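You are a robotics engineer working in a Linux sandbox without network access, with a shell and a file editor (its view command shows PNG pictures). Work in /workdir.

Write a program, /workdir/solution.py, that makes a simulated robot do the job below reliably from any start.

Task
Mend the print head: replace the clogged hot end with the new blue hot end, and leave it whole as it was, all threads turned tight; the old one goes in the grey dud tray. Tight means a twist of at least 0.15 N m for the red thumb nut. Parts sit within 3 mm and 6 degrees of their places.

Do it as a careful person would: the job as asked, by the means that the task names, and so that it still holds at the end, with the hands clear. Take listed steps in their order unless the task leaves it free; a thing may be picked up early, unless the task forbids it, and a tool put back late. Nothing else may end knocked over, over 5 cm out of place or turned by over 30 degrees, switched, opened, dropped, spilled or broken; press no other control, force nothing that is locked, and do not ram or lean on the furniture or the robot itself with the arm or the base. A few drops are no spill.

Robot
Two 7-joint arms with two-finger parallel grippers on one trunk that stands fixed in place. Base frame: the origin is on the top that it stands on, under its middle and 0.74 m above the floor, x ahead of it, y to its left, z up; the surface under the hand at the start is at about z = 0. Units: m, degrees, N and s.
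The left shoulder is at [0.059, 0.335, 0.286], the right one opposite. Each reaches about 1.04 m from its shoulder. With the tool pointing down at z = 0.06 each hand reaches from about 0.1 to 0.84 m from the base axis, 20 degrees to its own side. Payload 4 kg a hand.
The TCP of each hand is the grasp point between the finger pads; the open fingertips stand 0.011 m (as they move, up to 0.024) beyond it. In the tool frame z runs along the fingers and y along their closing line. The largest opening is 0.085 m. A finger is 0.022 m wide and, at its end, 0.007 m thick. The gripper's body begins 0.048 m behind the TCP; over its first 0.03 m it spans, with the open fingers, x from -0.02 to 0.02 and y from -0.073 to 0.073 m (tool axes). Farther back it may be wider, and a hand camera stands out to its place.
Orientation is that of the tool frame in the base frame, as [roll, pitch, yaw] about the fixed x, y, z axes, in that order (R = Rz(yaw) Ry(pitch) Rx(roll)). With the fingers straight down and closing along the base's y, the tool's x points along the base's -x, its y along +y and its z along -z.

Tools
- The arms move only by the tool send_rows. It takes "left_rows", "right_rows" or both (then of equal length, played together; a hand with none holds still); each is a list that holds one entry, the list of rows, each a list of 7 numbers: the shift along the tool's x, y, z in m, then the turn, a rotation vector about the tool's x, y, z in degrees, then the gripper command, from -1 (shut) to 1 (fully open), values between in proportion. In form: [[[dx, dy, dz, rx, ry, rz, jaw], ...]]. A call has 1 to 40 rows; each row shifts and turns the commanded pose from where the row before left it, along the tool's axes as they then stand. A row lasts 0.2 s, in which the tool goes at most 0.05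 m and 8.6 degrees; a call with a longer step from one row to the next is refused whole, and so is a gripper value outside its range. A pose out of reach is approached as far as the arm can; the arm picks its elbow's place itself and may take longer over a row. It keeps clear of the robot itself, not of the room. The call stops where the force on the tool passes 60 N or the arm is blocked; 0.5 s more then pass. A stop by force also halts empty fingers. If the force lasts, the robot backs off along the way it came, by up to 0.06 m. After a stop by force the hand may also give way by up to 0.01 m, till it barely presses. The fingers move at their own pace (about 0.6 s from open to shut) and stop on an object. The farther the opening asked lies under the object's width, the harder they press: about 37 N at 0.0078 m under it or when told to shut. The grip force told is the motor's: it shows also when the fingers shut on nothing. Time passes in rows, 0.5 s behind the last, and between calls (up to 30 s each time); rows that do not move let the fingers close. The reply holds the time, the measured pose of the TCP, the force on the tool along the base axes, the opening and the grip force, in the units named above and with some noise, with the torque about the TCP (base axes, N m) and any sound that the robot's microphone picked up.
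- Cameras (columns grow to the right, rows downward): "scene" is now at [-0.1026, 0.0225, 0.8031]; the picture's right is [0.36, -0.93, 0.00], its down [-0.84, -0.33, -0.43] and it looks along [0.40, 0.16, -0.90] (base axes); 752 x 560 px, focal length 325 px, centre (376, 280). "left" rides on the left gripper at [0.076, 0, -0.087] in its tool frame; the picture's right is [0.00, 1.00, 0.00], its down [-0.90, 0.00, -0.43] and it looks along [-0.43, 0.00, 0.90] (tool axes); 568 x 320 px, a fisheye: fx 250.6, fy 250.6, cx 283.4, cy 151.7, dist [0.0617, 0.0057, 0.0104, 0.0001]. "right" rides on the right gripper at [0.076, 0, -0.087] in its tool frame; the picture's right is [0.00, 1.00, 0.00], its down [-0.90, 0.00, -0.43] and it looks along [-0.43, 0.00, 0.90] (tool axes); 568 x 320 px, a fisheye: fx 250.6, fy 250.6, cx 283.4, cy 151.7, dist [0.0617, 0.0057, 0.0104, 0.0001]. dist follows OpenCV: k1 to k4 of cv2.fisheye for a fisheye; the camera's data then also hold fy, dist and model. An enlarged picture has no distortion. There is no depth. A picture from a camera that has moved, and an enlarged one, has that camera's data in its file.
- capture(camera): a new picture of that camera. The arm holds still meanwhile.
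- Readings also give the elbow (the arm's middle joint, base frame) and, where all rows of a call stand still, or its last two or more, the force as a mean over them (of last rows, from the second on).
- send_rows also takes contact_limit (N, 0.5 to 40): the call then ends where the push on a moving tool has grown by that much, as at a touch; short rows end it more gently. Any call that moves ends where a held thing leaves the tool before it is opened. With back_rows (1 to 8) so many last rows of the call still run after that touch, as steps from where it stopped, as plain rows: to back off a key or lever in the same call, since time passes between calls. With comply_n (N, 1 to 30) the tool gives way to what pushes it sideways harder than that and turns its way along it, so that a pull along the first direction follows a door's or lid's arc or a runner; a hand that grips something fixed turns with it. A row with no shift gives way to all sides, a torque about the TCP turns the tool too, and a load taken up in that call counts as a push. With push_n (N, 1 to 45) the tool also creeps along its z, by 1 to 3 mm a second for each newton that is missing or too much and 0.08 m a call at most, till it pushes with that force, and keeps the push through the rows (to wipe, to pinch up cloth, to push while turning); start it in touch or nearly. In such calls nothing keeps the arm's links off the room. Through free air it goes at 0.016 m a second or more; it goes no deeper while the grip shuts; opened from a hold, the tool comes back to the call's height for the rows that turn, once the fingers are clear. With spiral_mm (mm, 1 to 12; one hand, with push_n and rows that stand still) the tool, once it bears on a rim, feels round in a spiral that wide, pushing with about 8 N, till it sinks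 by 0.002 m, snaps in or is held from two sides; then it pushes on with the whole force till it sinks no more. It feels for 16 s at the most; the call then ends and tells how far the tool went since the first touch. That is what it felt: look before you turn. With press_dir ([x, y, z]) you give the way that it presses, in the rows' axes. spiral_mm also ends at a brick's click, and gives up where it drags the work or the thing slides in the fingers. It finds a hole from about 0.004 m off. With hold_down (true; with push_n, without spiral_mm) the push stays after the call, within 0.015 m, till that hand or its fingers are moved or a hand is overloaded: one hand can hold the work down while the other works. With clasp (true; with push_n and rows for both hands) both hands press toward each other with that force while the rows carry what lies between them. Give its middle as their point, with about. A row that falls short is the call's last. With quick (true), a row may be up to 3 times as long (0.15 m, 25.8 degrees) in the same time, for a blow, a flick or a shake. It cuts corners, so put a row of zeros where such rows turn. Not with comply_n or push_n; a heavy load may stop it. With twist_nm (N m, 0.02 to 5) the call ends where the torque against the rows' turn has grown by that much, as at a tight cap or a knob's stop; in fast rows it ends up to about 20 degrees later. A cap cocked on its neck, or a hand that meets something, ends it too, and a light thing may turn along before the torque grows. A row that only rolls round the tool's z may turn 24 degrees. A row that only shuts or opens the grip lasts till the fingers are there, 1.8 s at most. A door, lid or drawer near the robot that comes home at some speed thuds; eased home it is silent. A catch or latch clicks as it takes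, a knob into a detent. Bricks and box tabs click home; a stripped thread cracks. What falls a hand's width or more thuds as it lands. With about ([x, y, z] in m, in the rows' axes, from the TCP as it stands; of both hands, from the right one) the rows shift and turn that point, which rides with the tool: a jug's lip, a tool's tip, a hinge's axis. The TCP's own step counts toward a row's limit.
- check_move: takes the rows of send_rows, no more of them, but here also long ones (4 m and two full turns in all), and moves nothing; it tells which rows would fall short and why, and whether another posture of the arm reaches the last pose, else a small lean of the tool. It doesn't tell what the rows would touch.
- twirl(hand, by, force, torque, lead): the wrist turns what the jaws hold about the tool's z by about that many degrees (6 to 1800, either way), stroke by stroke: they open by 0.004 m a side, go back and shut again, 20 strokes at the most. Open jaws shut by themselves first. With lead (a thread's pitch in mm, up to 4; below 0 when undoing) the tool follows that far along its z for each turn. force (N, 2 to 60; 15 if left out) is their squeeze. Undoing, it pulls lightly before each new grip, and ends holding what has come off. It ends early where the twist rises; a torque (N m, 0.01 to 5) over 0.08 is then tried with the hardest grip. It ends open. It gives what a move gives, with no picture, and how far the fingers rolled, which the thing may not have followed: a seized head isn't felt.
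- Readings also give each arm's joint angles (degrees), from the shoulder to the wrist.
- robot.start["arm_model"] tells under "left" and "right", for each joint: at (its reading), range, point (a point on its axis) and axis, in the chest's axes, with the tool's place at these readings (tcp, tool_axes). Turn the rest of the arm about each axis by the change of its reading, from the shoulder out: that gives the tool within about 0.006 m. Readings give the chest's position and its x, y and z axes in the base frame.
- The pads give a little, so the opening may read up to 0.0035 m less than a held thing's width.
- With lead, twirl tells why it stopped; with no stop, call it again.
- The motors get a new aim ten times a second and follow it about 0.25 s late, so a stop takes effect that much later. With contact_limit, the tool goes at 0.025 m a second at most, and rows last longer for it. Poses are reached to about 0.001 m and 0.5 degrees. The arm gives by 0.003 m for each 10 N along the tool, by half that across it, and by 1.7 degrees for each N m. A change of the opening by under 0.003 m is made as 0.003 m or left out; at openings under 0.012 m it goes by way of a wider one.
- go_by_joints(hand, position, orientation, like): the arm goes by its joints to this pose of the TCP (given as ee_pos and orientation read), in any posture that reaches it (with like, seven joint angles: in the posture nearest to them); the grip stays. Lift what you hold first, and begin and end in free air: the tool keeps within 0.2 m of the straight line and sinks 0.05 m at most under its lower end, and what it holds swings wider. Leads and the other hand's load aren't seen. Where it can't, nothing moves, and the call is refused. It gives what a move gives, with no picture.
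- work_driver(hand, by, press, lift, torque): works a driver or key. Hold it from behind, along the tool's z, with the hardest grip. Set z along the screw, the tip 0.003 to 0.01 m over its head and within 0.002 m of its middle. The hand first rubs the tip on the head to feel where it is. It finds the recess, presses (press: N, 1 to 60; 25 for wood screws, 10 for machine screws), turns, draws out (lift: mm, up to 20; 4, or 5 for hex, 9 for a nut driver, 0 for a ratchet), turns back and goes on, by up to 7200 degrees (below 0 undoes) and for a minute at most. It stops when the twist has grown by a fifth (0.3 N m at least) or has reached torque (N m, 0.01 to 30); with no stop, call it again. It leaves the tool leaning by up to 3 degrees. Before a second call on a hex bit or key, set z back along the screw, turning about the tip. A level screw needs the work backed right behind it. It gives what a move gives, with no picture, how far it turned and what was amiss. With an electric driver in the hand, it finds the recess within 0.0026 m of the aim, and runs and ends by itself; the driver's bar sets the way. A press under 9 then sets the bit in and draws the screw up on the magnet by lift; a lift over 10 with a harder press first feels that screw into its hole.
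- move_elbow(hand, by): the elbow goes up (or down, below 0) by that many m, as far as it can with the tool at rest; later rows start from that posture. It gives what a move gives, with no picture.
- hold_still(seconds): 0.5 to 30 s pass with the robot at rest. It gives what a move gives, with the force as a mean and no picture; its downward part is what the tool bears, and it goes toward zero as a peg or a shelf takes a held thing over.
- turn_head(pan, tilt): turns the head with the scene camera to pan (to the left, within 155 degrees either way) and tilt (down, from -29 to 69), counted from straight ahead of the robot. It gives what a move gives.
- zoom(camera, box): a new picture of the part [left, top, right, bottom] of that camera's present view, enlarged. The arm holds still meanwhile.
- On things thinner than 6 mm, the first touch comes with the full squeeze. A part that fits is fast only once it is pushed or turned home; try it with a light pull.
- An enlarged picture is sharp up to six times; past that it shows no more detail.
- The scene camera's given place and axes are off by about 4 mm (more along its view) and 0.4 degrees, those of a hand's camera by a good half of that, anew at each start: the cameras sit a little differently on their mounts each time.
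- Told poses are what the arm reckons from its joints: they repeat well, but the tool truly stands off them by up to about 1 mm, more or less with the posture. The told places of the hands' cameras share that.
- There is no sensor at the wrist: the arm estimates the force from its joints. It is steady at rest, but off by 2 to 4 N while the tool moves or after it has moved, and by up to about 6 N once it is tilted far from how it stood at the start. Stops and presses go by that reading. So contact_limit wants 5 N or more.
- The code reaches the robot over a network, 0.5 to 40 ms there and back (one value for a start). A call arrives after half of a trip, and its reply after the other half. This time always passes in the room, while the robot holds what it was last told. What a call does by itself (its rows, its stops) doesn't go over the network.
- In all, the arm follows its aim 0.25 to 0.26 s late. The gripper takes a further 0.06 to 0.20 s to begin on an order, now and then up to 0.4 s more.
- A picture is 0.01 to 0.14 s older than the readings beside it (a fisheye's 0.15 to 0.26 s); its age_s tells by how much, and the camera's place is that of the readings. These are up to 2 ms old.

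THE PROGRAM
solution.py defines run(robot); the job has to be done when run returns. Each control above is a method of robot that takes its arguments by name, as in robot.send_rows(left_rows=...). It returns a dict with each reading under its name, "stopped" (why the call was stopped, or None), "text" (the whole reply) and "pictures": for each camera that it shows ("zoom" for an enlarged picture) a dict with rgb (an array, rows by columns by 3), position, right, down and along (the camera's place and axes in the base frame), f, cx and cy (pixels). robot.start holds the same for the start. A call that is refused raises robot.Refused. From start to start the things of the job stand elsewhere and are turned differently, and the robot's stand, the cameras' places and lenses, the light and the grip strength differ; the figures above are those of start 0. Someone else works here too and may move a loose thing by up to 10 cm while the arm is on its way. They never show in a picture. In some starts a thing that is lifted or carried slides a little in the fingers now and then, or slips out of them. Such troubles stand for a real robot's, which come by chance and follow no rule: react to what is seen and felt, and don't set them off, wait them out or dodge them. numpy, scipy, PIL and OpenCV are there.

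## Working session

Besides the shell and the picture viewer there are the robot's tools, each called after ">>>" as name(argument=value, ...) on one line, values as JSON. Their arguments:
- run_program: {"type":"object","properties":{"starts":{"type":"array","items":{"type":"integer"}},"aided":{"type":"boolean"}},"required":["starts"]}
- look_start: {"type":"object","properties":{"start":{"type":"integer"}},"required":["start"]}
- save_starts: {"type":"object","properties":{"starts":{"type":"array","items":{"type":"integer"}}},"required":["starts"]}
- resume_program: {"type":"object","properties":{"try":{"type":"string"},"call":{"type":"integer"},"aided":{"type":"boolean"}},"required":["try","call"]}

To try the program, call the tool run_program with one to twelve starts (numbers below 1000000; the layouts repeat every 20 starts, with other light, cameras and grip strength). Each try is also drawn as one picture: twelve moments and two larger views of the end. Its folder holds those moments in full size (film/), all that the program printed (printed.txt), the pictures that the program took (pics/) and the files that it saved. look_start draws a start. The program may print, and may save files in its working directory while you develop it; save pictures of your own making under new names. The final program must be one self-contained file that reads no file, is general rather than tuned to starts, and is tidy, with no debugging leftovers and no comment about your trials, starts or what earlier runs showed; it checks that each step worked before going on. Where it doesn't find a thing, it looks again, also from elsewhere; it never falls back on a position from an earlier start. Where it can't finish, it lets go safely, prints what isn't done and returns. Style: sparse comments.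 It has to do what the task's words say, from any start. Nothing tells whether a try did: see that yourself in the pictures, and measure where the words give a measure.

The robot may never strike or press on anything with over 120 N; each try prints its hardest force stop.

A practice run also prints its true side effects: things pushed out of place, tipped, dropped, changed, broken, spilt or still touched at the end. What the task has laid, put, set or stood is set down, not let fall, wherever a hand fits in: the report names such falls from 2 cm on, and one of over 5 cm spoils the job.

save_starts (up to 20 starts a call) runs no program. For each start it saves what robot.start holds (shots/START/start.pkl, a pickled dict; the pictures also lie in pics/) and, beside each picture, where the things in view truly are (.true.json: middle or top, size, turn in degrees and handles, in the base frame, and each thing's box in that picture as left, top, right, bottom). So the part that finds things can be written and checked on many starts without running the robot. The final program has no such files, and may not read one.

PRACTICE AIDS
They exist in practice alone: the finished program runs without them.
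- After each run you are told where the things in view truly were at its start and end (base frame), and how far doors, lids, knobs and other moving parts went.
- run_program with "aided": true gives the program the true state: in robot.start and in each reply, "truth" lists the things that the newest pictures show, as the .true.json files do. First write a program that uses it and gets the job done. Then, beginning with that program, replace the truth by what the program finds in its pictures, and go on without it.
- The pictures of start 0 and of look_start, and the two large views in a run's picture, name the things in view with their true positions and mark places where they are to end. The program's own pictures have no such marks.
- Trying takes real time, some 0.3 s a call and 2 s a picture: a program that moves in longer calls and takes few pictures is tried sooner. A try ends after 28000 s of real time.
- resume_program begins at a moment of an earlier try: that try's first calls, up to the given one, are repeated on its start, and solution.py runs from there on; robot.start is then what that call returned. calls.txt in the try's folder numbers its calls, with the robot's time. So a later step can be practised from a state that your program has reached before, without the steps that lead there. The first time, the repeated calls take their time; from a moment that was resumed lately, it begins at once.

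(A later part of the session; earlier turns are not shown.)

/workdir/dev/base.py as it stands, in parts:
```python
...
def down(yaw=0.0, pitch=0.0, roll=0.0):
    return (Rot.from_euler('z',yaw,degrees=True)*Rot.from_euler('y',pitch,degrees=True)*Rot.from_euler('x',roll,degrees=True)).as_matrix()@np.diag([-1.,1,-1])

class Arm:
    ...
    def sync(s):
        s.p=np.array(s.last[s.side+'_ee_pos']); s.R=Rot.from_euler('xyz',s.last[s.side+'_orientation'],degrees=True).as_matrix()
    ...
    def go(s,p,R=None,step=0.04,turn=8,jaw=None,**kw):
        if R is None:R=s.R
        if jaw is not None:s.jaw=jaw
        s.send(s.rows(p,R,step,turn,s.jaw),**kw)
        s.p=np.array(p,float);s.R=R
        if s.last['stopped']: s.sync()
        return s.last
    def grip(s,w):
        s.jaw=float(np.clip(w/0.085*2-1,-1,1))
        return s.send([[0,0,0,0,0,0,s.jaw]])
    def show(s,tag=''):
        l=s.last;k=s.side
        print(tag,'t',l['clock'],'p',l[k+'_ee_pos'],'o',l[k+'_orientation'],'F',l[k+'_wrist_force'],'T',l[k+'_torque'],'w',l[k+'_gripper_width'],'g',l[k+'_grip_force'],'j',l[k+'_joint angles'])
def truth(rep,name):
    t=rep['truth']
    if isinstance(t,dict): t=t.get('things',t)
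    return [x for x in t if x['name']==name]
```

```bash
cd /workdir; ls -R runs/002_start0; cat runs/002_start0/calls.txt | cut -c1-200; cat runs/002_start0/pics/*zoom.json | head -c 1500; python3 -c "
from PIL import Image; import glob
for f in sorted(glob.glob('runs/002_start0/pics/*.png')): print(f, Image.open(f).size)"
```

```text
runs/002_start0:
calls.txt
film
film.png
pics
printed.txt
solution.py

runs/002_start0/film:
00_0s.png
01_0s.png
02_5s.png
03_5s.png
04_6s.png
05_6s.png
06_12s.png
07_12s.png
08_17s.png
09_17s.png
10_22s.png
11_22s.png

runs/002_start0/pics:
000_left.json
000_left.png
000_right.json
000_right.png
000_scene.json
000_scene.png
005_scene.json
005_scene.png
006_zoom.json
006_zoom.png
008_zoom.json
008_zoom.png
011_zoom.json
011_zoom.png
013_zoom.json
013_zoom.png
015_zoom.json
015_zoom.png
018_zoom.json
018_zoom.png
020_zoom.json
020_zoom.png
022_zoom.json
022_zoom.png
1 3.0 s send_rows
2 5.0 s send_rows
3 6.3 s turn_head
4 6.3 s capture
5 6.3 s zoom
6 9.4 s send_rows
7 9.4 s zoom
8 11.9 s send_rows
9 11.9 s zoom
10 13.2 s send_rows
11 13.2 s zoom
12 16.1 s send_rows
13 16.1 s zoom
14 17.4 s send_rows
15 17.4 s zoom
16 20.4 s send_rows
17 20.4 s zoom
18 22.0 s send_rows
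19 22.0 s zoom
{"position": [-0.0823, 0.0001, 0.8209], "right": [0.0013, -1.0, 0.0], "down": [-0.767, -0.001, -0.6416], "along": [0.6416, 0.0008, -0.767], "f": 1299.6, "cx": 440.0, "cy": 520.0, "age_s": 0.018}{"position": [0.3121, 0.0282, 0.3375], "right": [0.0009, 1.0, -0.0021], "down": [0.5672, 0.0012, 0.8236], "along": [0.8236, -0.0019, -0.5672], "f": 352.0, "cx": 291.5, "cy": 363.7, "age_s": 0.177}{"position": [0.2549, 0.0293, 0.1965], "right": [0.0035, 1.0, -0.0011], "down": [0.9008, -0.0027, 0.4343], "along": [0.4343, -0.0026, -0.9008], "f": 664.0, "cx": 278.6, "cy": 441.8, "age_s": 0.178}{"position": [0.349, 0.0288, 0.2311], "right": [-0.0014, 1.0, 0.0045], "down": [1.0, 0.0013, 0.0068], "along": [0.0068, 0.0045, -1.0], "f": 692.7, "cx": 278.7, "cy": 320.6, "age_s": 0.182}{"position": [0.3511, -0.0457, 0.217], "right": [-1.0, -0.0039, 0.0021], "down": [-0.0027, 0.9021, 0.4316], "along": [-0.0036, 0.4316, -0.9021], "f": 664.0, "cx": 278.6, "cy": 441.8, "age_s": 0.155}{"position": [0.3301, -0.0757, 0.1568], "right": [-1.0, -0.0001, -0.0027], "down": [-0.0021, 0.6378, 0.7702], "along": [0.0016, 0.7702, -0.6378], "f": 679.6, "cx": 278.6, "cy": 382.1, "age_s": 0.183}{"position": [0.2251, 0.0295, 0.1574], "right": [0.0, 1.0, 0.0007], "down": [0.6397, -0.0005, 0.7687], "along": [0.7687, 0.0003, -0.6397], "f": 679.6, "cx": 278.6, "cy": 382.1, "age_s": 0.182}{"position": [0.3753, -0.0832, 0.1674], "right": [0.0013, 1.0, 0.0051], "down": [0.9048, -0.0034, 0.4258], "along": [0.4258, 0.004, -0.9runs/002_start0/pics/000_left.png (568, 320)
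runs/002_start0/pics/000_right.png (568, 320)
runs/002_start0/pics/000_scene.png (752, 560)
runs/002_start0/pics/005_scene.png (752, 560)
runs/002_start0/pics/006_zoom.png (752, 560)
runs/002_start0/pics/008_zoom.png (568, 568)
runs/002_start0/pics/011_zoom.png (568, 568)
runs/002_start0/pics/013_zoom.png (568, 568)
runs/002_start0/pics/015_zoom.png (568, 568)
runs/002_start0/pics/018_zoom.png (568, 568)
runs/002_start0/pics/020_zoom.png (568, 568)
runs/002_start0/pics/022_zoom.png (568, 568)
```

View /workdir/runs/002_start0/film.png

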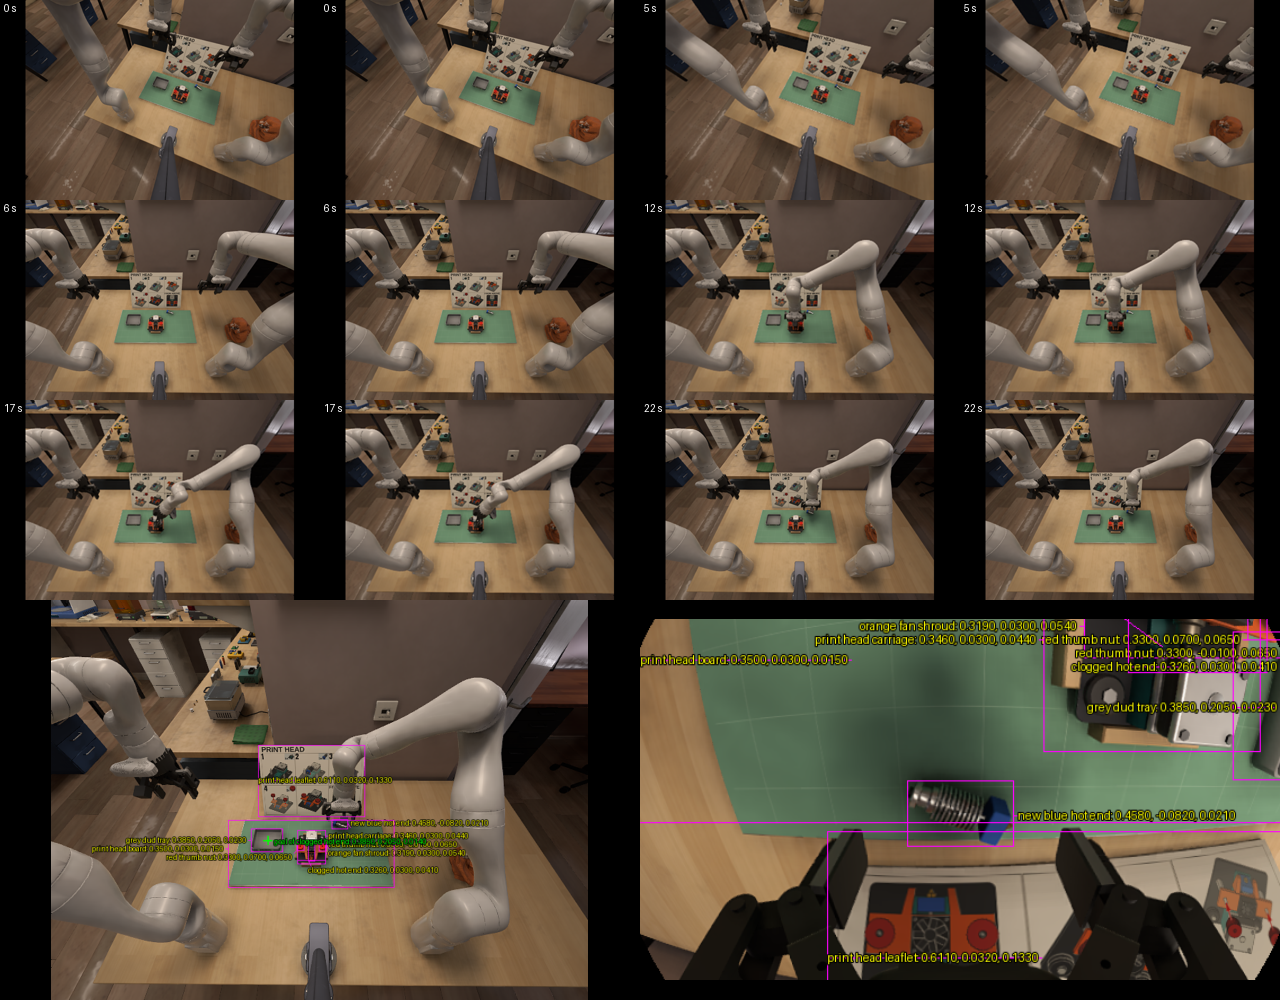

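View /workdir/runs/002_start0/pics/006_zoom.png

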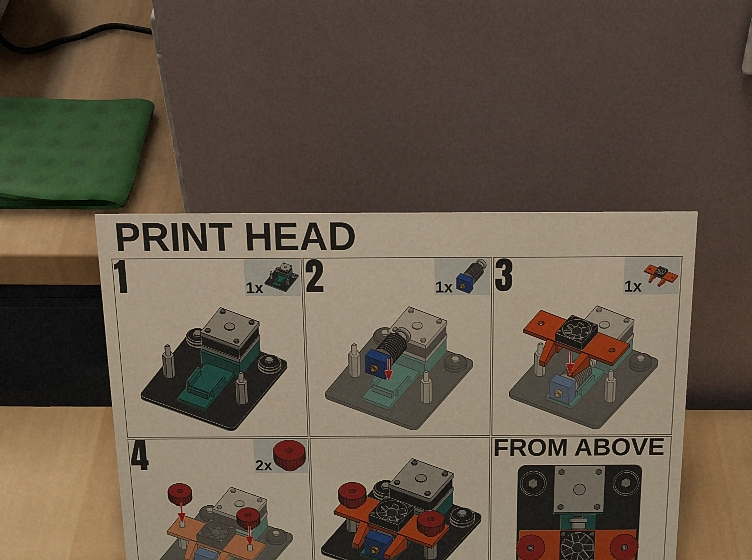

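View /workdir/runs/002_start0/pics/008_zoom.png

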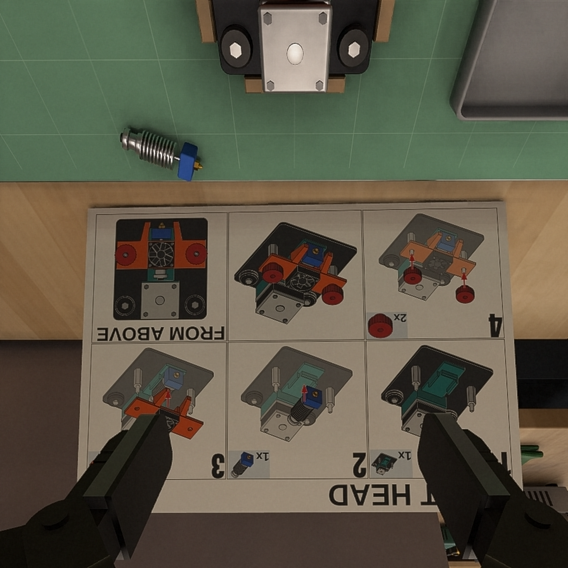

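```bash
cd /workdir; cat > dev/mont.py <<'E'
import sys,cv2,numpy as np
def mont(files,out,cols=3,size=None):
    ims=[cv2.imread(f) if isinstance(f,str) else f for f in files]
    if size: ims=[cv2.resize(i,None,fx=size/max(i.shape[:2]),fy=size/max(i.shape[:2]),interpolation=cv2.INTER_AREA) for i in ims]
    h=max(i.shape[0] for i in ims);w=max(i.shape[1] for i in ims)
    rows=(len(ims)+cols-1)//cols
    M=np.zeros((rows*h,cols*w,3),np.uint8)
    for k,i in enumerate(ims):
        M[k//cols*h:k//cols*h+i.shape[0],k%cols*w:k%cols*w+i.shape[1]]=i
        if isinstance(files[k],str): cv2.putText(M,files[k].split('/')[-1][:-4],(k%cols*w+3,k//cols*h+14),0,0.45,(0,255,255),1)
    cv2.imwrite(out,M)
if __name__=='__main__':
    mont(sys.argv[4:],sys.argv[1],int(sys.argv[2]),int(sys.argv[3]) or None)
E
python3 dev/mont.py /tmp/m.png 3 0 runs/002_start0/pics/0{11,13,15,18,20,22}_zoom.png
```

```text
(no output)
```

View /tmp/m.png

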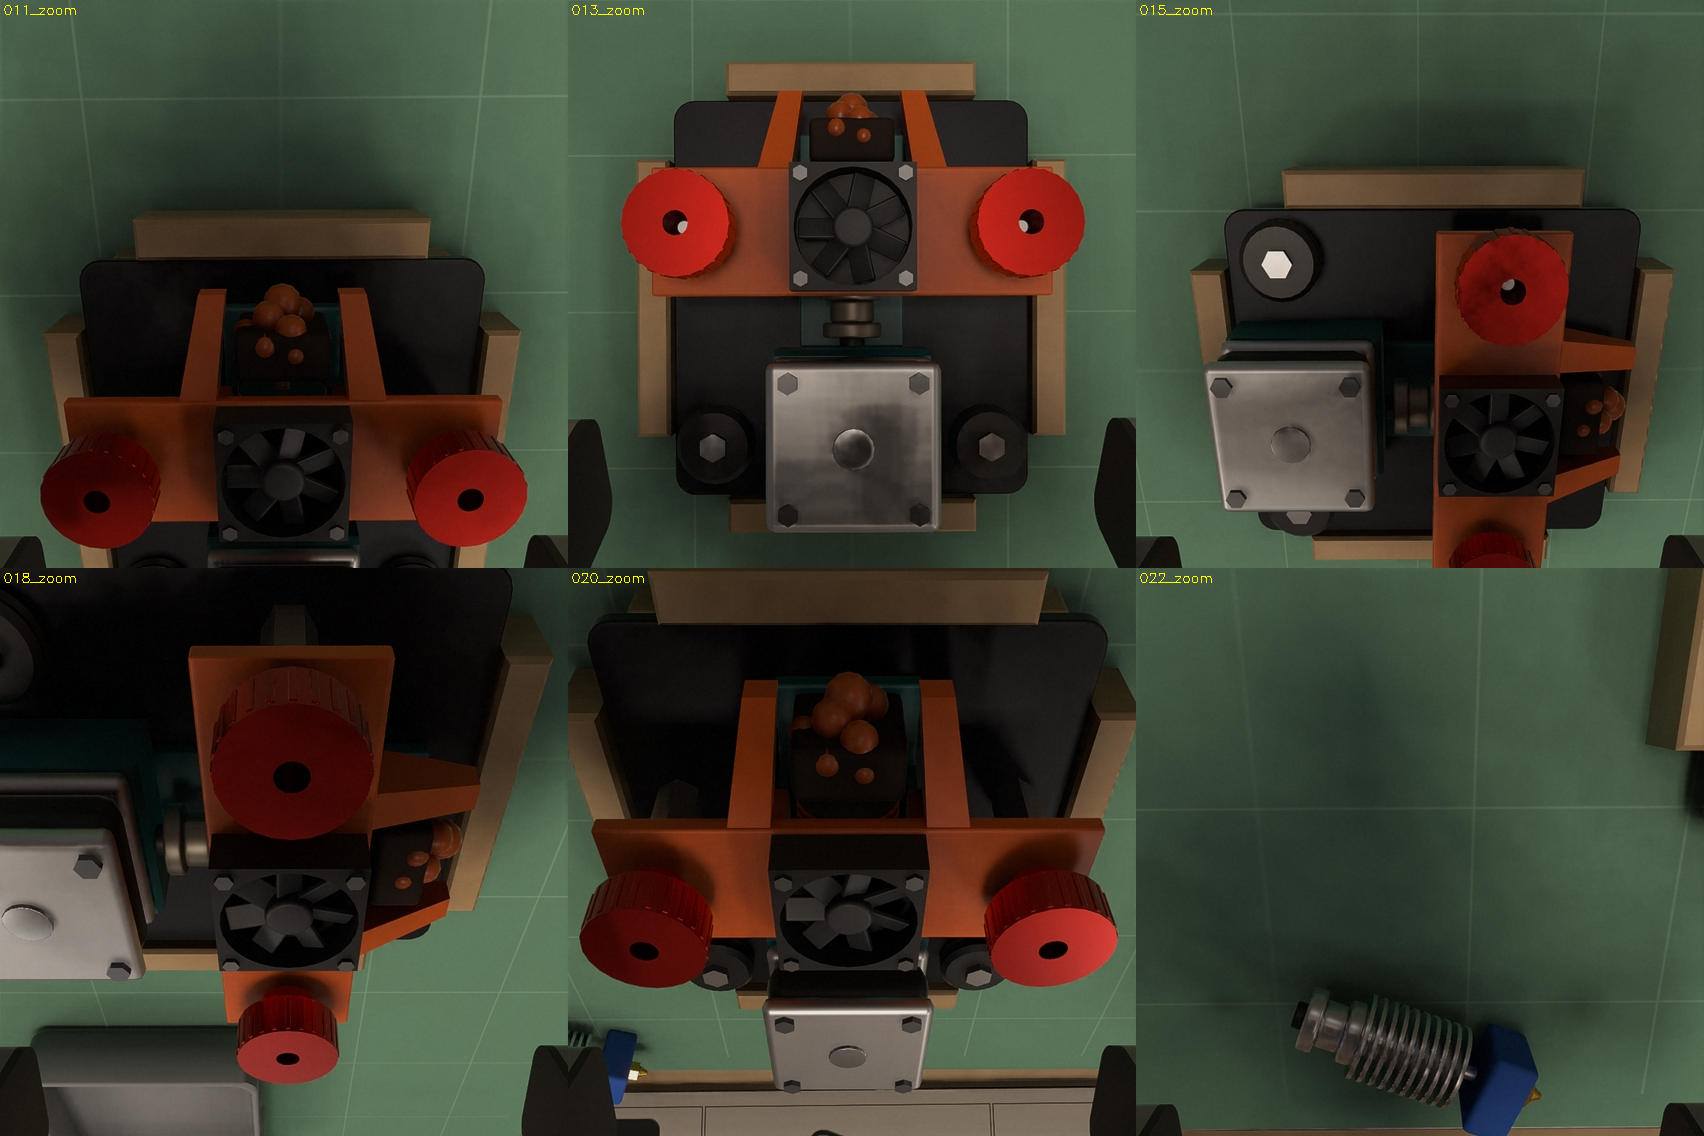

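```bash
cd /workdir; cat > dev/e2.py <<'E'
def run(robot):
    L=Arm(robot,'left');R=Arm(robot,'right')
    L.go([0.35,0.40,0.33],down())
    R.go([0.42,-0.3,0.3],down())
    robot.turn_head(pan=0,tilt=50)
    for b in ([285,235,405,325],[345,235,465,325],[285,275,405,365],[345,275,465,365]):
        robot.zoom(camera='scene',box=b)
    R.go([0.33,-0.01,0.13],down(90),jaw=0.0)
    R.show('over')
    robot.capture(camera='right')
    R.go([0.33,-0.01,0.085],down(90),step=0.01,contact_limit=8)
    R.show('down')
    robot.capture(camera='right')
    R.grip(0.02);R.show('grip')
    robot.capture(camera='right')
    R.last=robot.twirl(hand='right',by=-360,force=25,lead=-1.0)
    print(R.last['text'])
    r=robot.capture(camera='right'); print(truth(r,'red thumb nut'))
    R.last=robot.twirl(hand='right',by=-1800,force=25,lead=-1.0)
    print(R.last['text'])
    r=robot.capture(camera='right'); print(truth(r,'red thumb nut'))
E
cat dev/base.py dev/e2.py > solution.py
```

```text
(no output)
```

>>> run_program(starts=[0], aided=true)

```text
start 0: the program ran to its end; ended at 118 s after 17 calls; force stops 0; side effects: none; picture: runs/003_start0/film.png
truly, at the start (base frame, m): new blue hot end middle [0.458, -0.082, 0.021], turned 158.0 degrees; orange fan shroud middle [0.319, 0.03, 0.054], turned -90.0 degrees; red thumb nut middle [0.33, 0.07, 0.065], turned -90.0 degrees; red thumb nut middle [0.33, -0.01, 0.065], turned -90.0 degrees; clogged hot end middle [0.326, 0.03, 0.041], turned -90.0 degrees; dud tray top [0.385, 0.205, 0.014], turned -90.0 degrees; print head carriage middle [0.346, 0.03, 0.044], turned -90.0 degrees; print head leaflet middle [0.611, 0.032, 0.133], turned -89.0 degrees; grey dud tray middle [0.385, 0.205,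 0.023], turned -90.0 degrees; print head board middle [0.35, 0.03, 0.015], turned -90.0 degrees
truly, at the end (base frame, m): new blue hot end middle [0.458, -0.082, 0.021], turned 158.0 degrees; orange fan shroud middle [0.319, 0.029, 0.054], turned -89.0 degrees; red thumb nut middle [0.33, 0.07, 0.065], turned -90.0 degrees; red thumb nut middle [0.33, -0.01, 0.068], turned -92.0 degrees; clogged hot end middle [0.327, 0.03, 0.041], turned -90.0 degrees; dud tray top [0.385, 0.205, 0.014], turned -90.0 degrees; print head carriage middle [0.346, 0.03, 0.044], turned -90.0 degrees; print head board middle [0.35, 0.03, 0.015], turned -90.0 degrees; grey dud tray middle [0.385, 0.205, 0.023], turned -90.0 degrees; print head leaflet middle [0.611, 0.032, 0.133], turned -89.0 degrees
2 g 0.0 j [9.8, 54.1, -67.9, 108.0, 58.2, 62.0, 167.4]
grip t 13.2 p [0.3296, -0.0097, 0.085] o [180.0, -0.1, -90.1] F [0.4, -1.4, 0.9] T [0.05, -0.12, 0.24] w 0.024 g 17.2 j [9.8, 54.1, -67.9, 108.0, 58.2, 62.0, 167.5]
clock: 49.1
left_ee_pos: [0.3497, 0.3998, 0.3298]
left_orientation: [-179.8, -0.2, 179.8]
left_wrist_force: [0.6, 0.8, 0.9]
left_mean force: [0.48, 0.8, 0.93]
left_torque: [-0.1, 0.1, 0.16]
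left_gripper_width: 0.0853
left_grip_force: 0.0
left_joint angles: [-91.9, 17.0, -95.9, 101.9, 17.0, 80.5, 173.0]
left_elbow: [0.0441, 0.446, 0.6898]
right_ee_pos: [0.3303, -0.0089, 0.0859]
right_orientation: [180.0, 0.1, -90.4]
right_wrist_force: [1.6, -0.4, -0.7]
right_mean force: [1.7, -0.32, -0.6]
right_torque: [-0.05, 0.18, 0.06]
right_gripper_width: 0.0356
right_grip_force: 0.1
right_joint angles: [10.0, 53.4, -67.2, 107.9, 57.5, 61.2, 167.8]
right_elbow: [0.391, -0.2809, 0.5409]
chest position: [-0.0001, 0.0002, 0.2858]
chest axes: [[1.0, 0.0, 0.0], [0.0, 1.0, 0.0], [0.0, 0.0, 1.0]]
head pan, tilt: [0.1, 50.1]
fingers rolled: -360.0
strokes: 3
[{'name': 'red thumb nut', 'centre': [0.33, 0.07, 0.065], 'size': [0.024, 0.024, 0.017], 'yaw': -90.0, 'tilt': 0, 'foot_top_z': [0.057, 0.074]}, {'name': 'red thumb nut', 'centre': [0.33, -0.01, 0.066], 'size': [0.024, 0.024, 0.017], 'yaw': -91.0, 'tilt': 0, 'foot_top_z': [0.058, 0.075]}]
clock: 117.8
left_ee_pos: [0.3497, 0.3998, 0.3298]
left_orientation: [-179.8, -0.2, 179.8]
left_wrist_force: [0.7, 0.8, 0.7]
left_mean force: [0.64, 0.75, 0.73]
left_torque: [-0.09, 0.1, 0.15]
left_gripper_width: 0.0853
left_grip_force: 0.0
left_joint angles: [-91.8, 17.0, -96.0, 101.9, 17.0, 80.6, 172.9]
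left_elbow: [0.0442, 0.447, 0.6899]
right_ee_pos: [0.3302, -0.0109, 0.09]
right_orientation: [180.0, 0.3, -90.4]
right_wrist_force: [-0.6, -0.1, 0.5]
right_mean force: [-0.71, -0.2, 0.52]
right_torque: [-0.09, -0.02, 0.11]
right_gripper_width: 0.0359
right_grip_force: 0.1
right_joint angles: [9.5, 52.5, -67.1, 108.2, 56.6, 60.9, 168.6]
right_elbow: [0.387, -0.2851, 0.5461]
chest position: [-0.0001, 0.0002, 0.2858]
chest axes: [[1.0, 0.0, 0.0], [0.0, 1.0, 0.0], [0.0, 0.0, 1.0]]
head pan, tilt: [0.1, 50.1]
fingers rolled: -720.0
strokes: 5
[{'name': 'red thumb nut', 'centre': [0.33, 0.07, 0.065], 'size': [0.024, 0.024, 0.017], 'yaw': -90.0, 'tilt': 0, 'foot_top_z': [0.057, 0.074]}, {'name': 'red thumb nut', 'centre': [0.33, -0.01, 0.068], 'size': [0.024, 0.024, 0.017], 'yaw': -92.0, 'tilt': 0, 'foot_top_z': [0.059, 0.076]}]
```

```bash
cd /workdir; head -5 runs/003_start0/printed.txt; ls runs/003_start0/pics/*.png; python3 dev/mont.py /tmp/m.png 2 0 runs/003_start0/pics/*_zoom.png;  python3 dev/mont.py /tmp/m2.png 2 0 runs/003_start0/pics/0[012]?_right.png
```

```text
over t 10.0 p [0.3296, -0.0102, 0.13] o [180.0, -0.1, -90.2] F [1.1, -0.4, -2.1] T [0.02, 0.08, 0.15] w 0.0432 g 0.1 j [7.7, 50.4, -72.4, 105.4, 53.1, 66.9, 170.9]
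down t 12.3 p [0.3298, -0.0097, 0.0851] o [180.0, -0.1, -90.2] F [0.6, -1.4, 1.4] T [0.14, 0.08, 0.12] w 0.0432 g 0.0 j [9.8, 54.1, -67.9, 108.0, 58.2, 62.0, 167.4]
grip t 13.2 p [0.3296, -0.0097, 0.085] o [180.0, -0.1, -90.1] F [0.4, -1.4, 0.9] T [0.05, -0.12, 0.24] w 0.024 g 17.2 j [9.8, 54.1, -67.9, 108.0, 58.2, 62.0, 167.5]
clock: 49.1
left_ee_pos: [0.3497, 0.3998, 0.3298]
runs/003_start0/pics/000_left.png
runs/003_start0/pics/000_right.png
runs/003_start0/pics/000_scene.png
runs/003_start0/pics/005_zoom.png
runs/003_start0/pics/006_zoom.png
runs/003_start0/pics/007_zoom.png
runs/003_start0/pics/008_zoom.png
runs/003_start0/pics/010_right.png
runs/003_start0/pics/013_right.png
runs/003_start0/pics/015_right.png
runs/003_start0/pics/018_right.png
runs/003_start0/pics/021_right.png
```

View /tmp/m.png

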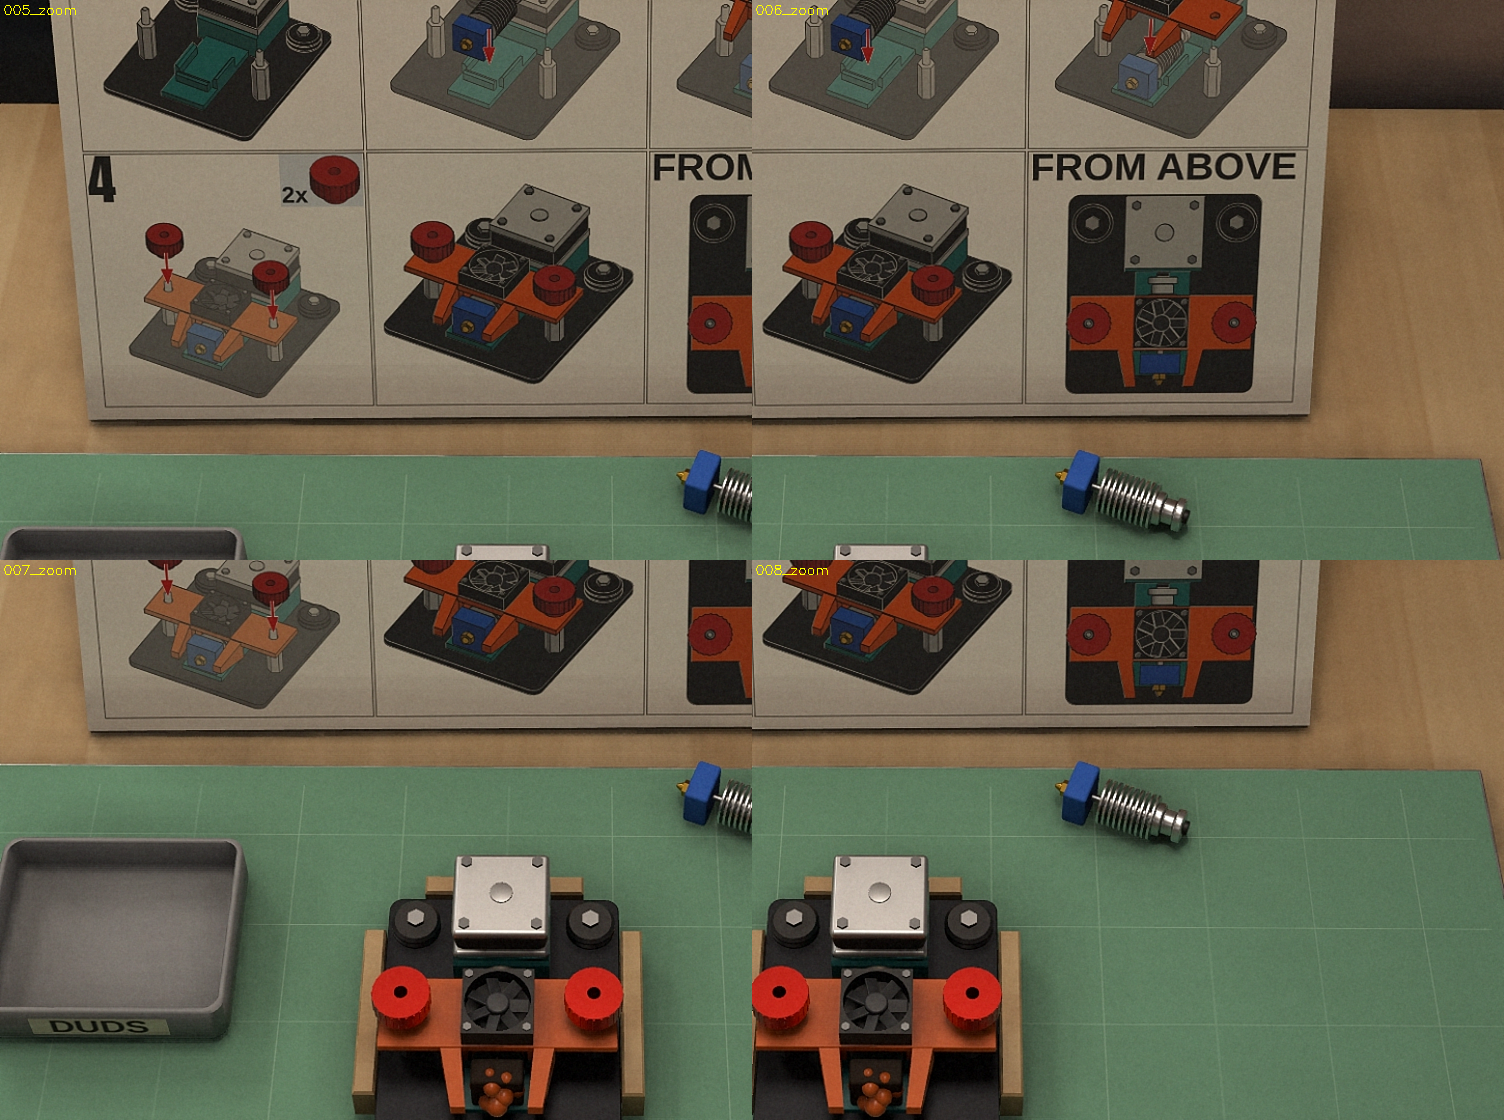

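View /tmp/m2.png

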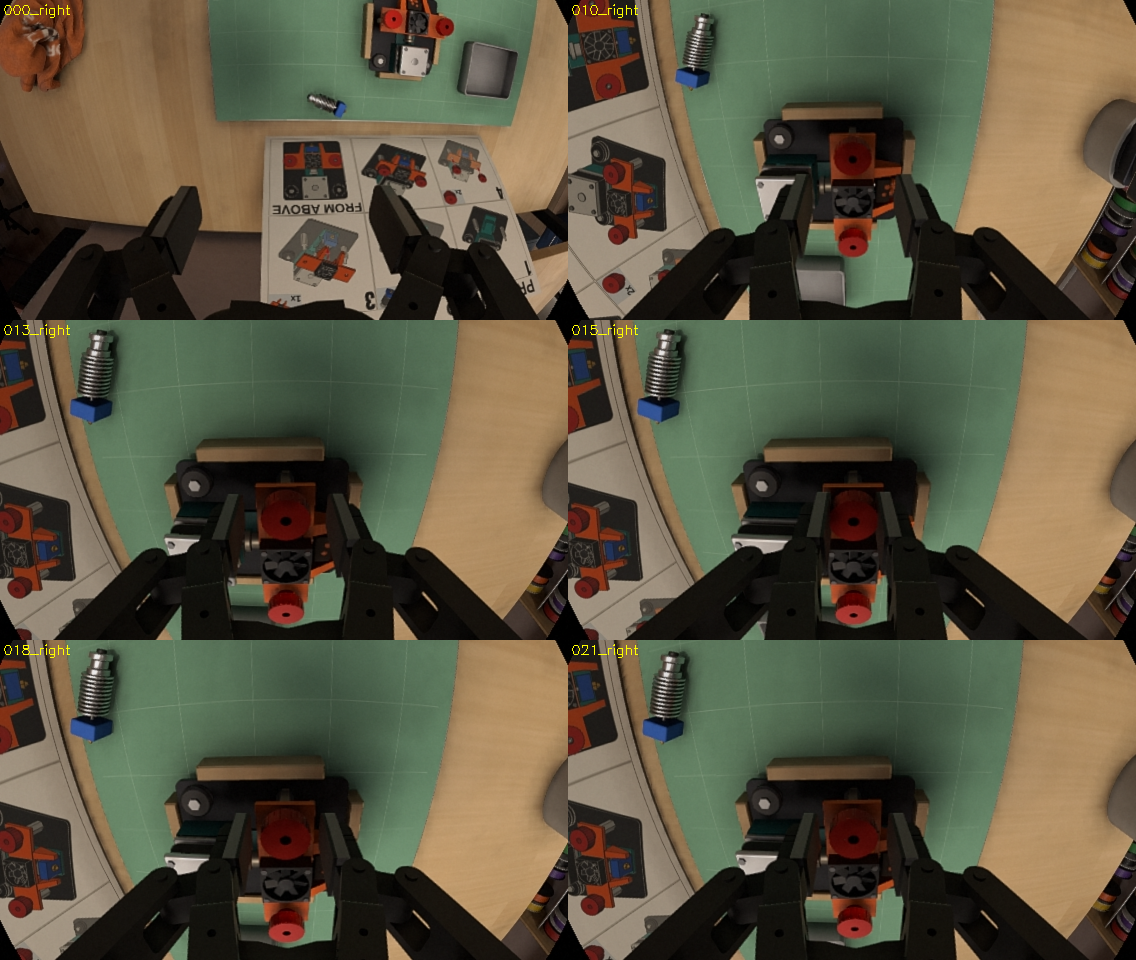

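```bash
cd /workdir; cat >> dev/base.py <<'E'
def extra(rep):
    skip=('clock','left_','right_','chest','head pan')
    return ' | '.join(l for l in rep['text'].split('\n') if not l.startswith(skip))
def tshow(rep,*names):
    for n in names:
        for t in truth(rep,n): print('   T',n,t['centre'],t['yaw'],t['tilt'],t['foot_top_z'])
E
cat > dev/e3.py <<'E'
def run(robot):
    L=Arm(robot,'left');R=Arm(robot,'right')
    R.jaw=0.036/0.085*2-1
    R.go([0.33,-0.01,0.088],down(90))
    for i in range(6):
        R.last=robot.twirl(hand='right',by=-1800,force=25,lead=-0.8)
        R.show(extra(R.last))
        r=robot.capture(camera='right'); tshow(r,'red thumb nut')
        if R.last['right_grip_force']>3: break
E
cat dev/base.py dev/e3.py > solution.py
```

```text
(no output)
```

>>> resume_program(try="003_start0", call=17, aided=true)

```text
start 0: the program ran to its end; ended at 238 s after 5 calls; force stops 0; side effects: ph nut1 is still touched; picture: runs/004_start0/film.png
truly, at the start (base frame, m): new blue hot end middle [0.458, -0.082, 0.021], turned 158.0 degrees; orange fan shroud middle [0.319, 0.03, 0.054], turned -90.0 degrees; red thumb nut middle [0.33, 0.07, 0.065], turned -90.0 degrees; red thumb nut middle [0.33, -0.01, 0.065], turned -90.0 degrees; clogged hot end middle [0.326, 0.03, 0.041], turned -90.0 degrees; dud tray top [0.385, 0.205, 0.014], turned -90.0 degrees; print head carriage middle [0.346, 0.03, 0.044], turned -90.0 degrees; print head leaflet middle [0.611, 0.032, 0.133], turned -89.0 degrees; grey dud tray middle [0.385, 0.205, 0.023], turned -90.0 degrees; print head board middle [0.35, 0.03, 0.015], turned -90.0 degrees
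truly, at the end (base frame, m): new blue hot end middle [0.458, -0.082, 0.021], turned 158.0 degrees; orange fan shroud middle [0.319, 0.03, 0.054], turned -90.0 degrees; red thumb nut middle [0.33, 0.07, 0.065], turned -90.0 degrees; red thumb nut middle [0.33, -0.011, 0.075], turned 82.0 degrees; clogged hot end middle [0.326, 0.03, 0.041], turned -90.0 degrees; dud tray top [0.385, 0.205, 0.014], turned -90.0 degrees; print head carriage middle [0.346, 0.03, 0.044], turned -90.0 degrees; print head board middle [0.35, 0.03, 0.015], turned -90.0 degrees; grey dud tray middle [0.385, 0.205, 0.023], turned -90.0 degrees; print head leaflet middle [0.611, 0.032, 0.133], turned -89.0 degrees
fingers rolled: -720.0 | strokes: 5 t 187.5 p [0.3293, -0.0106, 0.091] o [-179.9, -0.2, -90.1] F [0.5, 0.1, -2.3] T [-0.14, -0.05, 0.14] w 0.0356 g 0.0 j [10.0, 52.3, -66.9, 107.9, 56.2, 61.3, 168.9]
   T red thumb nut [0.33, 0.069, 0.065] -90.0 0 [0.057, 0.074]
   T red thumb nut [0.33, -0.011, 0.069] -95.0 0 [0.061, 0.078]
fingers rolled: -540.0 | strokes: 4 | stopped: it has come off its thread and is still held t 237.6 p [0.3295, -0.0102, 0.0967] o [-179.8, -0.2, -90.5] F [-0.5, -2.2, -0.6] T [0.26, 0.02, 0.01] w 0.0235 g 36.7 j [10.0, 51.7, -67.3, 107.6, 55.6, 61.8, 168.9]
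   T red thumb nut [0.33, 0.07, 0.065] -90.0 0 [0.057, 0.074]
   T red thumb nut [0.33, -0.011, 0.075] 82.0 0 [0.067, 0.084]
```

```bash
cd /workdir; cat > dev/e4.py <<'E'
def run(robot):
    L=Arm(robot,'left');R=Arm(robot,'right')
    R.jaw=-1
    R.go([0.33,-0.0102,0.13],down(90),step=0.01)
    R.show('lifted')
    robot.zoom(camera='right',box=[220,120,350,250])
    R.go([0.25,-0.07,0.13],down(90))
    R.go([0.25,-0.07,0.05],down(90))
    R.go([0.25,-0.07,0.03],down(90),step=0.002,contact_limit=5);R.show('set')
    R.grip(0.04)
    r=robot.zoom(camera='right',box=[220,120,350,250]);tshow(r,'red thumb nut')
    R.go([0.25,-0.07,0.13],down(90))
    R.go([0.33,0.07,0.13],down(0))
    R.go([0.33,0.07,0.085],down(0),step=0.01)
    R.show('at 2')
    for i in range(6):
        R.last=robot.twirl(hand='right',by=-1800,force=25,lead=-0.8)
        R.show(extra(R.last))
        r=robot.capture(camera='right'); tshow(r,'red thumb nut')
        if R.last['right_grip_force']>3: break
    R.sync();R.jaw=-1
    R.go([0.33,0.07,0.13],down(0),step=0.01)
    R.go([0.25,-0.13,0.13],down(0))
    R.go([0.25,-0.13,0.05],down(0))
    R.go([0.25,-0.13,0.03],down(0),step=0.002,contact_limit=5);R.show('set')
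    R.grip(0.04)
    r=robot.zoom(camera='right',box=[220,120,350,250]);tshow(r,'red thumb nut')
    R.go([0.25,-0.13,0.13],down(0),jaw=0)
    R.grip(0.085)
    R.go([0.36,0.03,0.11],down(0,0))
    robot.zoom(camera='right',box=[190,20,380,200])
    R.go([0.38,0.03,0.11],down(0,25))
    robot.zoom(camera='right',box=[190,60,380,220])
    R.go([0.33,0.03,0.11],down(0,-25))
    robot.zoom(camera='right',box=[190,40,380,200])
E
cat dev/base.py dev/e4.py > solution.py
```

```text
(no output)
```

>>> resume_program(try="004_start0", call=22, aided=true)

```text
start 0: the program ran to its end; ended at 472 s after 30 calls; force stops 0; side effects: none; picture: runs/005_start0/film.png
truly, at the start (base frame, m): new blue hot end middle [0.458, -0.082, 0.021], turned 158.0 degrees; orange fan shroud middle [0.319, 0.03, 0.054], turned -90.0 degrees; red thumb nut middle [0.33, 0.07, 0.065], turned -90.0 degrees; red thumb nut middle [0.33, -0.01, 0.065], turned -90.0 degrees; clogged hot end middle [0.326, 0.03, 0.041], turned -90.0 degrees; dud tray top [0.385, 0.205, 0.014], turned -90.0 degrees; print head carriage middle [0.346, 0.03, 0.044], turned -90.0 degrees; print head leaflet middle [0.611, 0.032, 0.133], turned -89.0 degrees; grey dud tray middle [0.385, 0.205, 0.023], turned -90.0 degrees; print head board middle [0.35, 0.03, 0.015], turned -90.0 degrees
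truly, at the end (base frame, m): new blue hot end middle [0.458, -0.082, 0.021], turned 158.0 degrees; orange fan shroud middle [0.318, 0.029, 0.054], turned -90.0 degrees; red thumb nut middle [0.251, -0.13, 0.019], turned -102.0 degrees; red thumb nut middle [0.251, -0.07, 0.019], turned 82.0 degrees; clogged hot end middle [0.327, 0.03, 0.041], turned -89.0 degrees; dud tray top [0.385, 0.205, 0.014], turned -90.0 degrees; print head carriage middle [0.346, 0.03, 0.044], turned -89.0 degrees; print head board middle [0.35, 0.03, 0.015], turned -90.0 degrees; grey dud tray middle [0.385, 0.205, 0.023], turned -90.0 degrees; print head leaflet middle [0.611, 0.032, 0.133], turned -89.0 degrees
lifted t 238.9 p [0.3303, -0.0104, 0.13] o [179.8, -0.1, -89.9] F [0.4, -2.9, -0.3] T [0.28, 0.09, -0.11] w 0.0235 g 36.4 j [7.6, 50.5, -72.3, 105.2, 52.9, 66.9, 171.5]
stopped stopped in row 8 (right hand): the force on the tool changed by as much as was asked; the commanded pose now lies on the row's line, as far along as the tool got
set t 243.4 p [0.2506, -0.0693, 0.0399] o [179.8, 0.0, -89.9] F [-0.8, -2.1, 0.1] T [0.18, -0.08, -0.03] w 0.0235 g 36.9 j [12.1, 51.0, -62.6, 127.7, 67.8, 48.0, 148.8]
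   T red thumb nut [0.33, 0.07, 0.065] -90.0 0 [0.057, 0.074]
   T red thumb nut [0.251, -0.07, 0.019] 82.0 0 [0.01, 0.027]
at 2 t 249.9 p [0.3295, 0.0703, 0.0892] o [180.0, 0.2, -179.8] F [1.0, -1.9, 8.4] T [0.01, 0.07, 0.03] w 0.0408 g 1.6 j [29.5, 46.5, -44.3, 95.5, 38.8, 54.4, 91.7]
fingers rolled: -800.0 | strokes: 5 t 320.3 p [0.3292, 0.0694, 0.0914] o [-179.2, 0.3, -100.2] F [1.3, -1.1, -1.3] T [0.04, 0.17, 0.05] w 0.0359 g 0.0 j [22.4, 53.8, -60.8, 95.9, 53.1, 63.1, 160.2]
   T red thumb nut [0.33, 0.07, 0.067] -11.0 0 [0.059, 0.076]
   T red thumb nut [0.251, -0.07, 0.019] 82.0 0 [0.01, 0.027]
fingers rolled: -720.0 | strokes: 5 t 388.4 p [0.3293, 0.0691, 0.0945] o [-180.0, 0.5, -100.1] F [1.2, -1.0, -0.6] T [0.11, 0.09, -0.06] w 0.0356 g 0.0 j [21.7, 53.8, -61.3, 95.6, 52.3, 63.2, 161.2]
   T red thumb nut [0.33, 0.07, 0.069] -14.0 0 [0.06, 0.077]
   T red thumb nut [0.251, -0.07, 0.019] 82.0 0 [0.01, 0.027]
fingers rolled: -720.0 | strokes: 5 | stopped: it has come off its thread and is still held t 454.7 p [0.3297, 0.0693, 0.1012] o [179.7, 0.4, -100.0] F [2.6, -1.7, -0.9] T [0.22, 0.26, -0.16] w 0.0235 g 37.1 j [21.4, 53.5, -62.0, 95.0, 51.6, 64.2, 162.0]
   T red thumb nut [0.33, 0.069, 0.075] -22.0 0 [0.067, 0.084]
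   T red thumb nut [0.251, -0.07, 0.019] 82.0 0 [0.01, 0.027]
stopped stopped in row 5 (right hand): the force on the tool changed by as much as was asked; the commanded pose now lies on the row's line, as far along as the tool got
set t 462.4 p [0.2505, -0.1295, 0.0439] o [-180.0, 0.1, -179.9] F [-0.6, -1.5, 0.0] T [0.14, -0.16, -0.01] w 0.0232 g 36.2 j [21.3, 32.8, -33.4, 136.6, 50.5, 22.9, 81.7]
   T red thumb nut [0.251, -0.13, 0.019] -102.0 0 [0.01, 0.027]
   T red thumb nut [0.251, -0.07, 0.019] 82.0 0 [0.01, 0.027]
```

```bash
cd /workdir; ls runs; tail -3 runs/005_start0/calls.txt; ls runs/005_start0/pics/*zoom.png; python3 dev/mont.py /tmp/m.png 3 0 runs/005_start0/pics/*_zoom.png
```

```text
002_start0
003_start0
004_start0
005_start0
50 469.3 s zoom
51 471.9 s send_rows
52 471.9 s zoom
runs/005_start0/pics/033_zoom.png
runs/005_start0/pics/038_zoom.png
runs/005_start0/pics/056_zoom.png
runs/005_start0/pics/060_zoom.png
runs/005_start0/pics/062_zoom.png
runs/005_start0/pics/064_zoom.png
```

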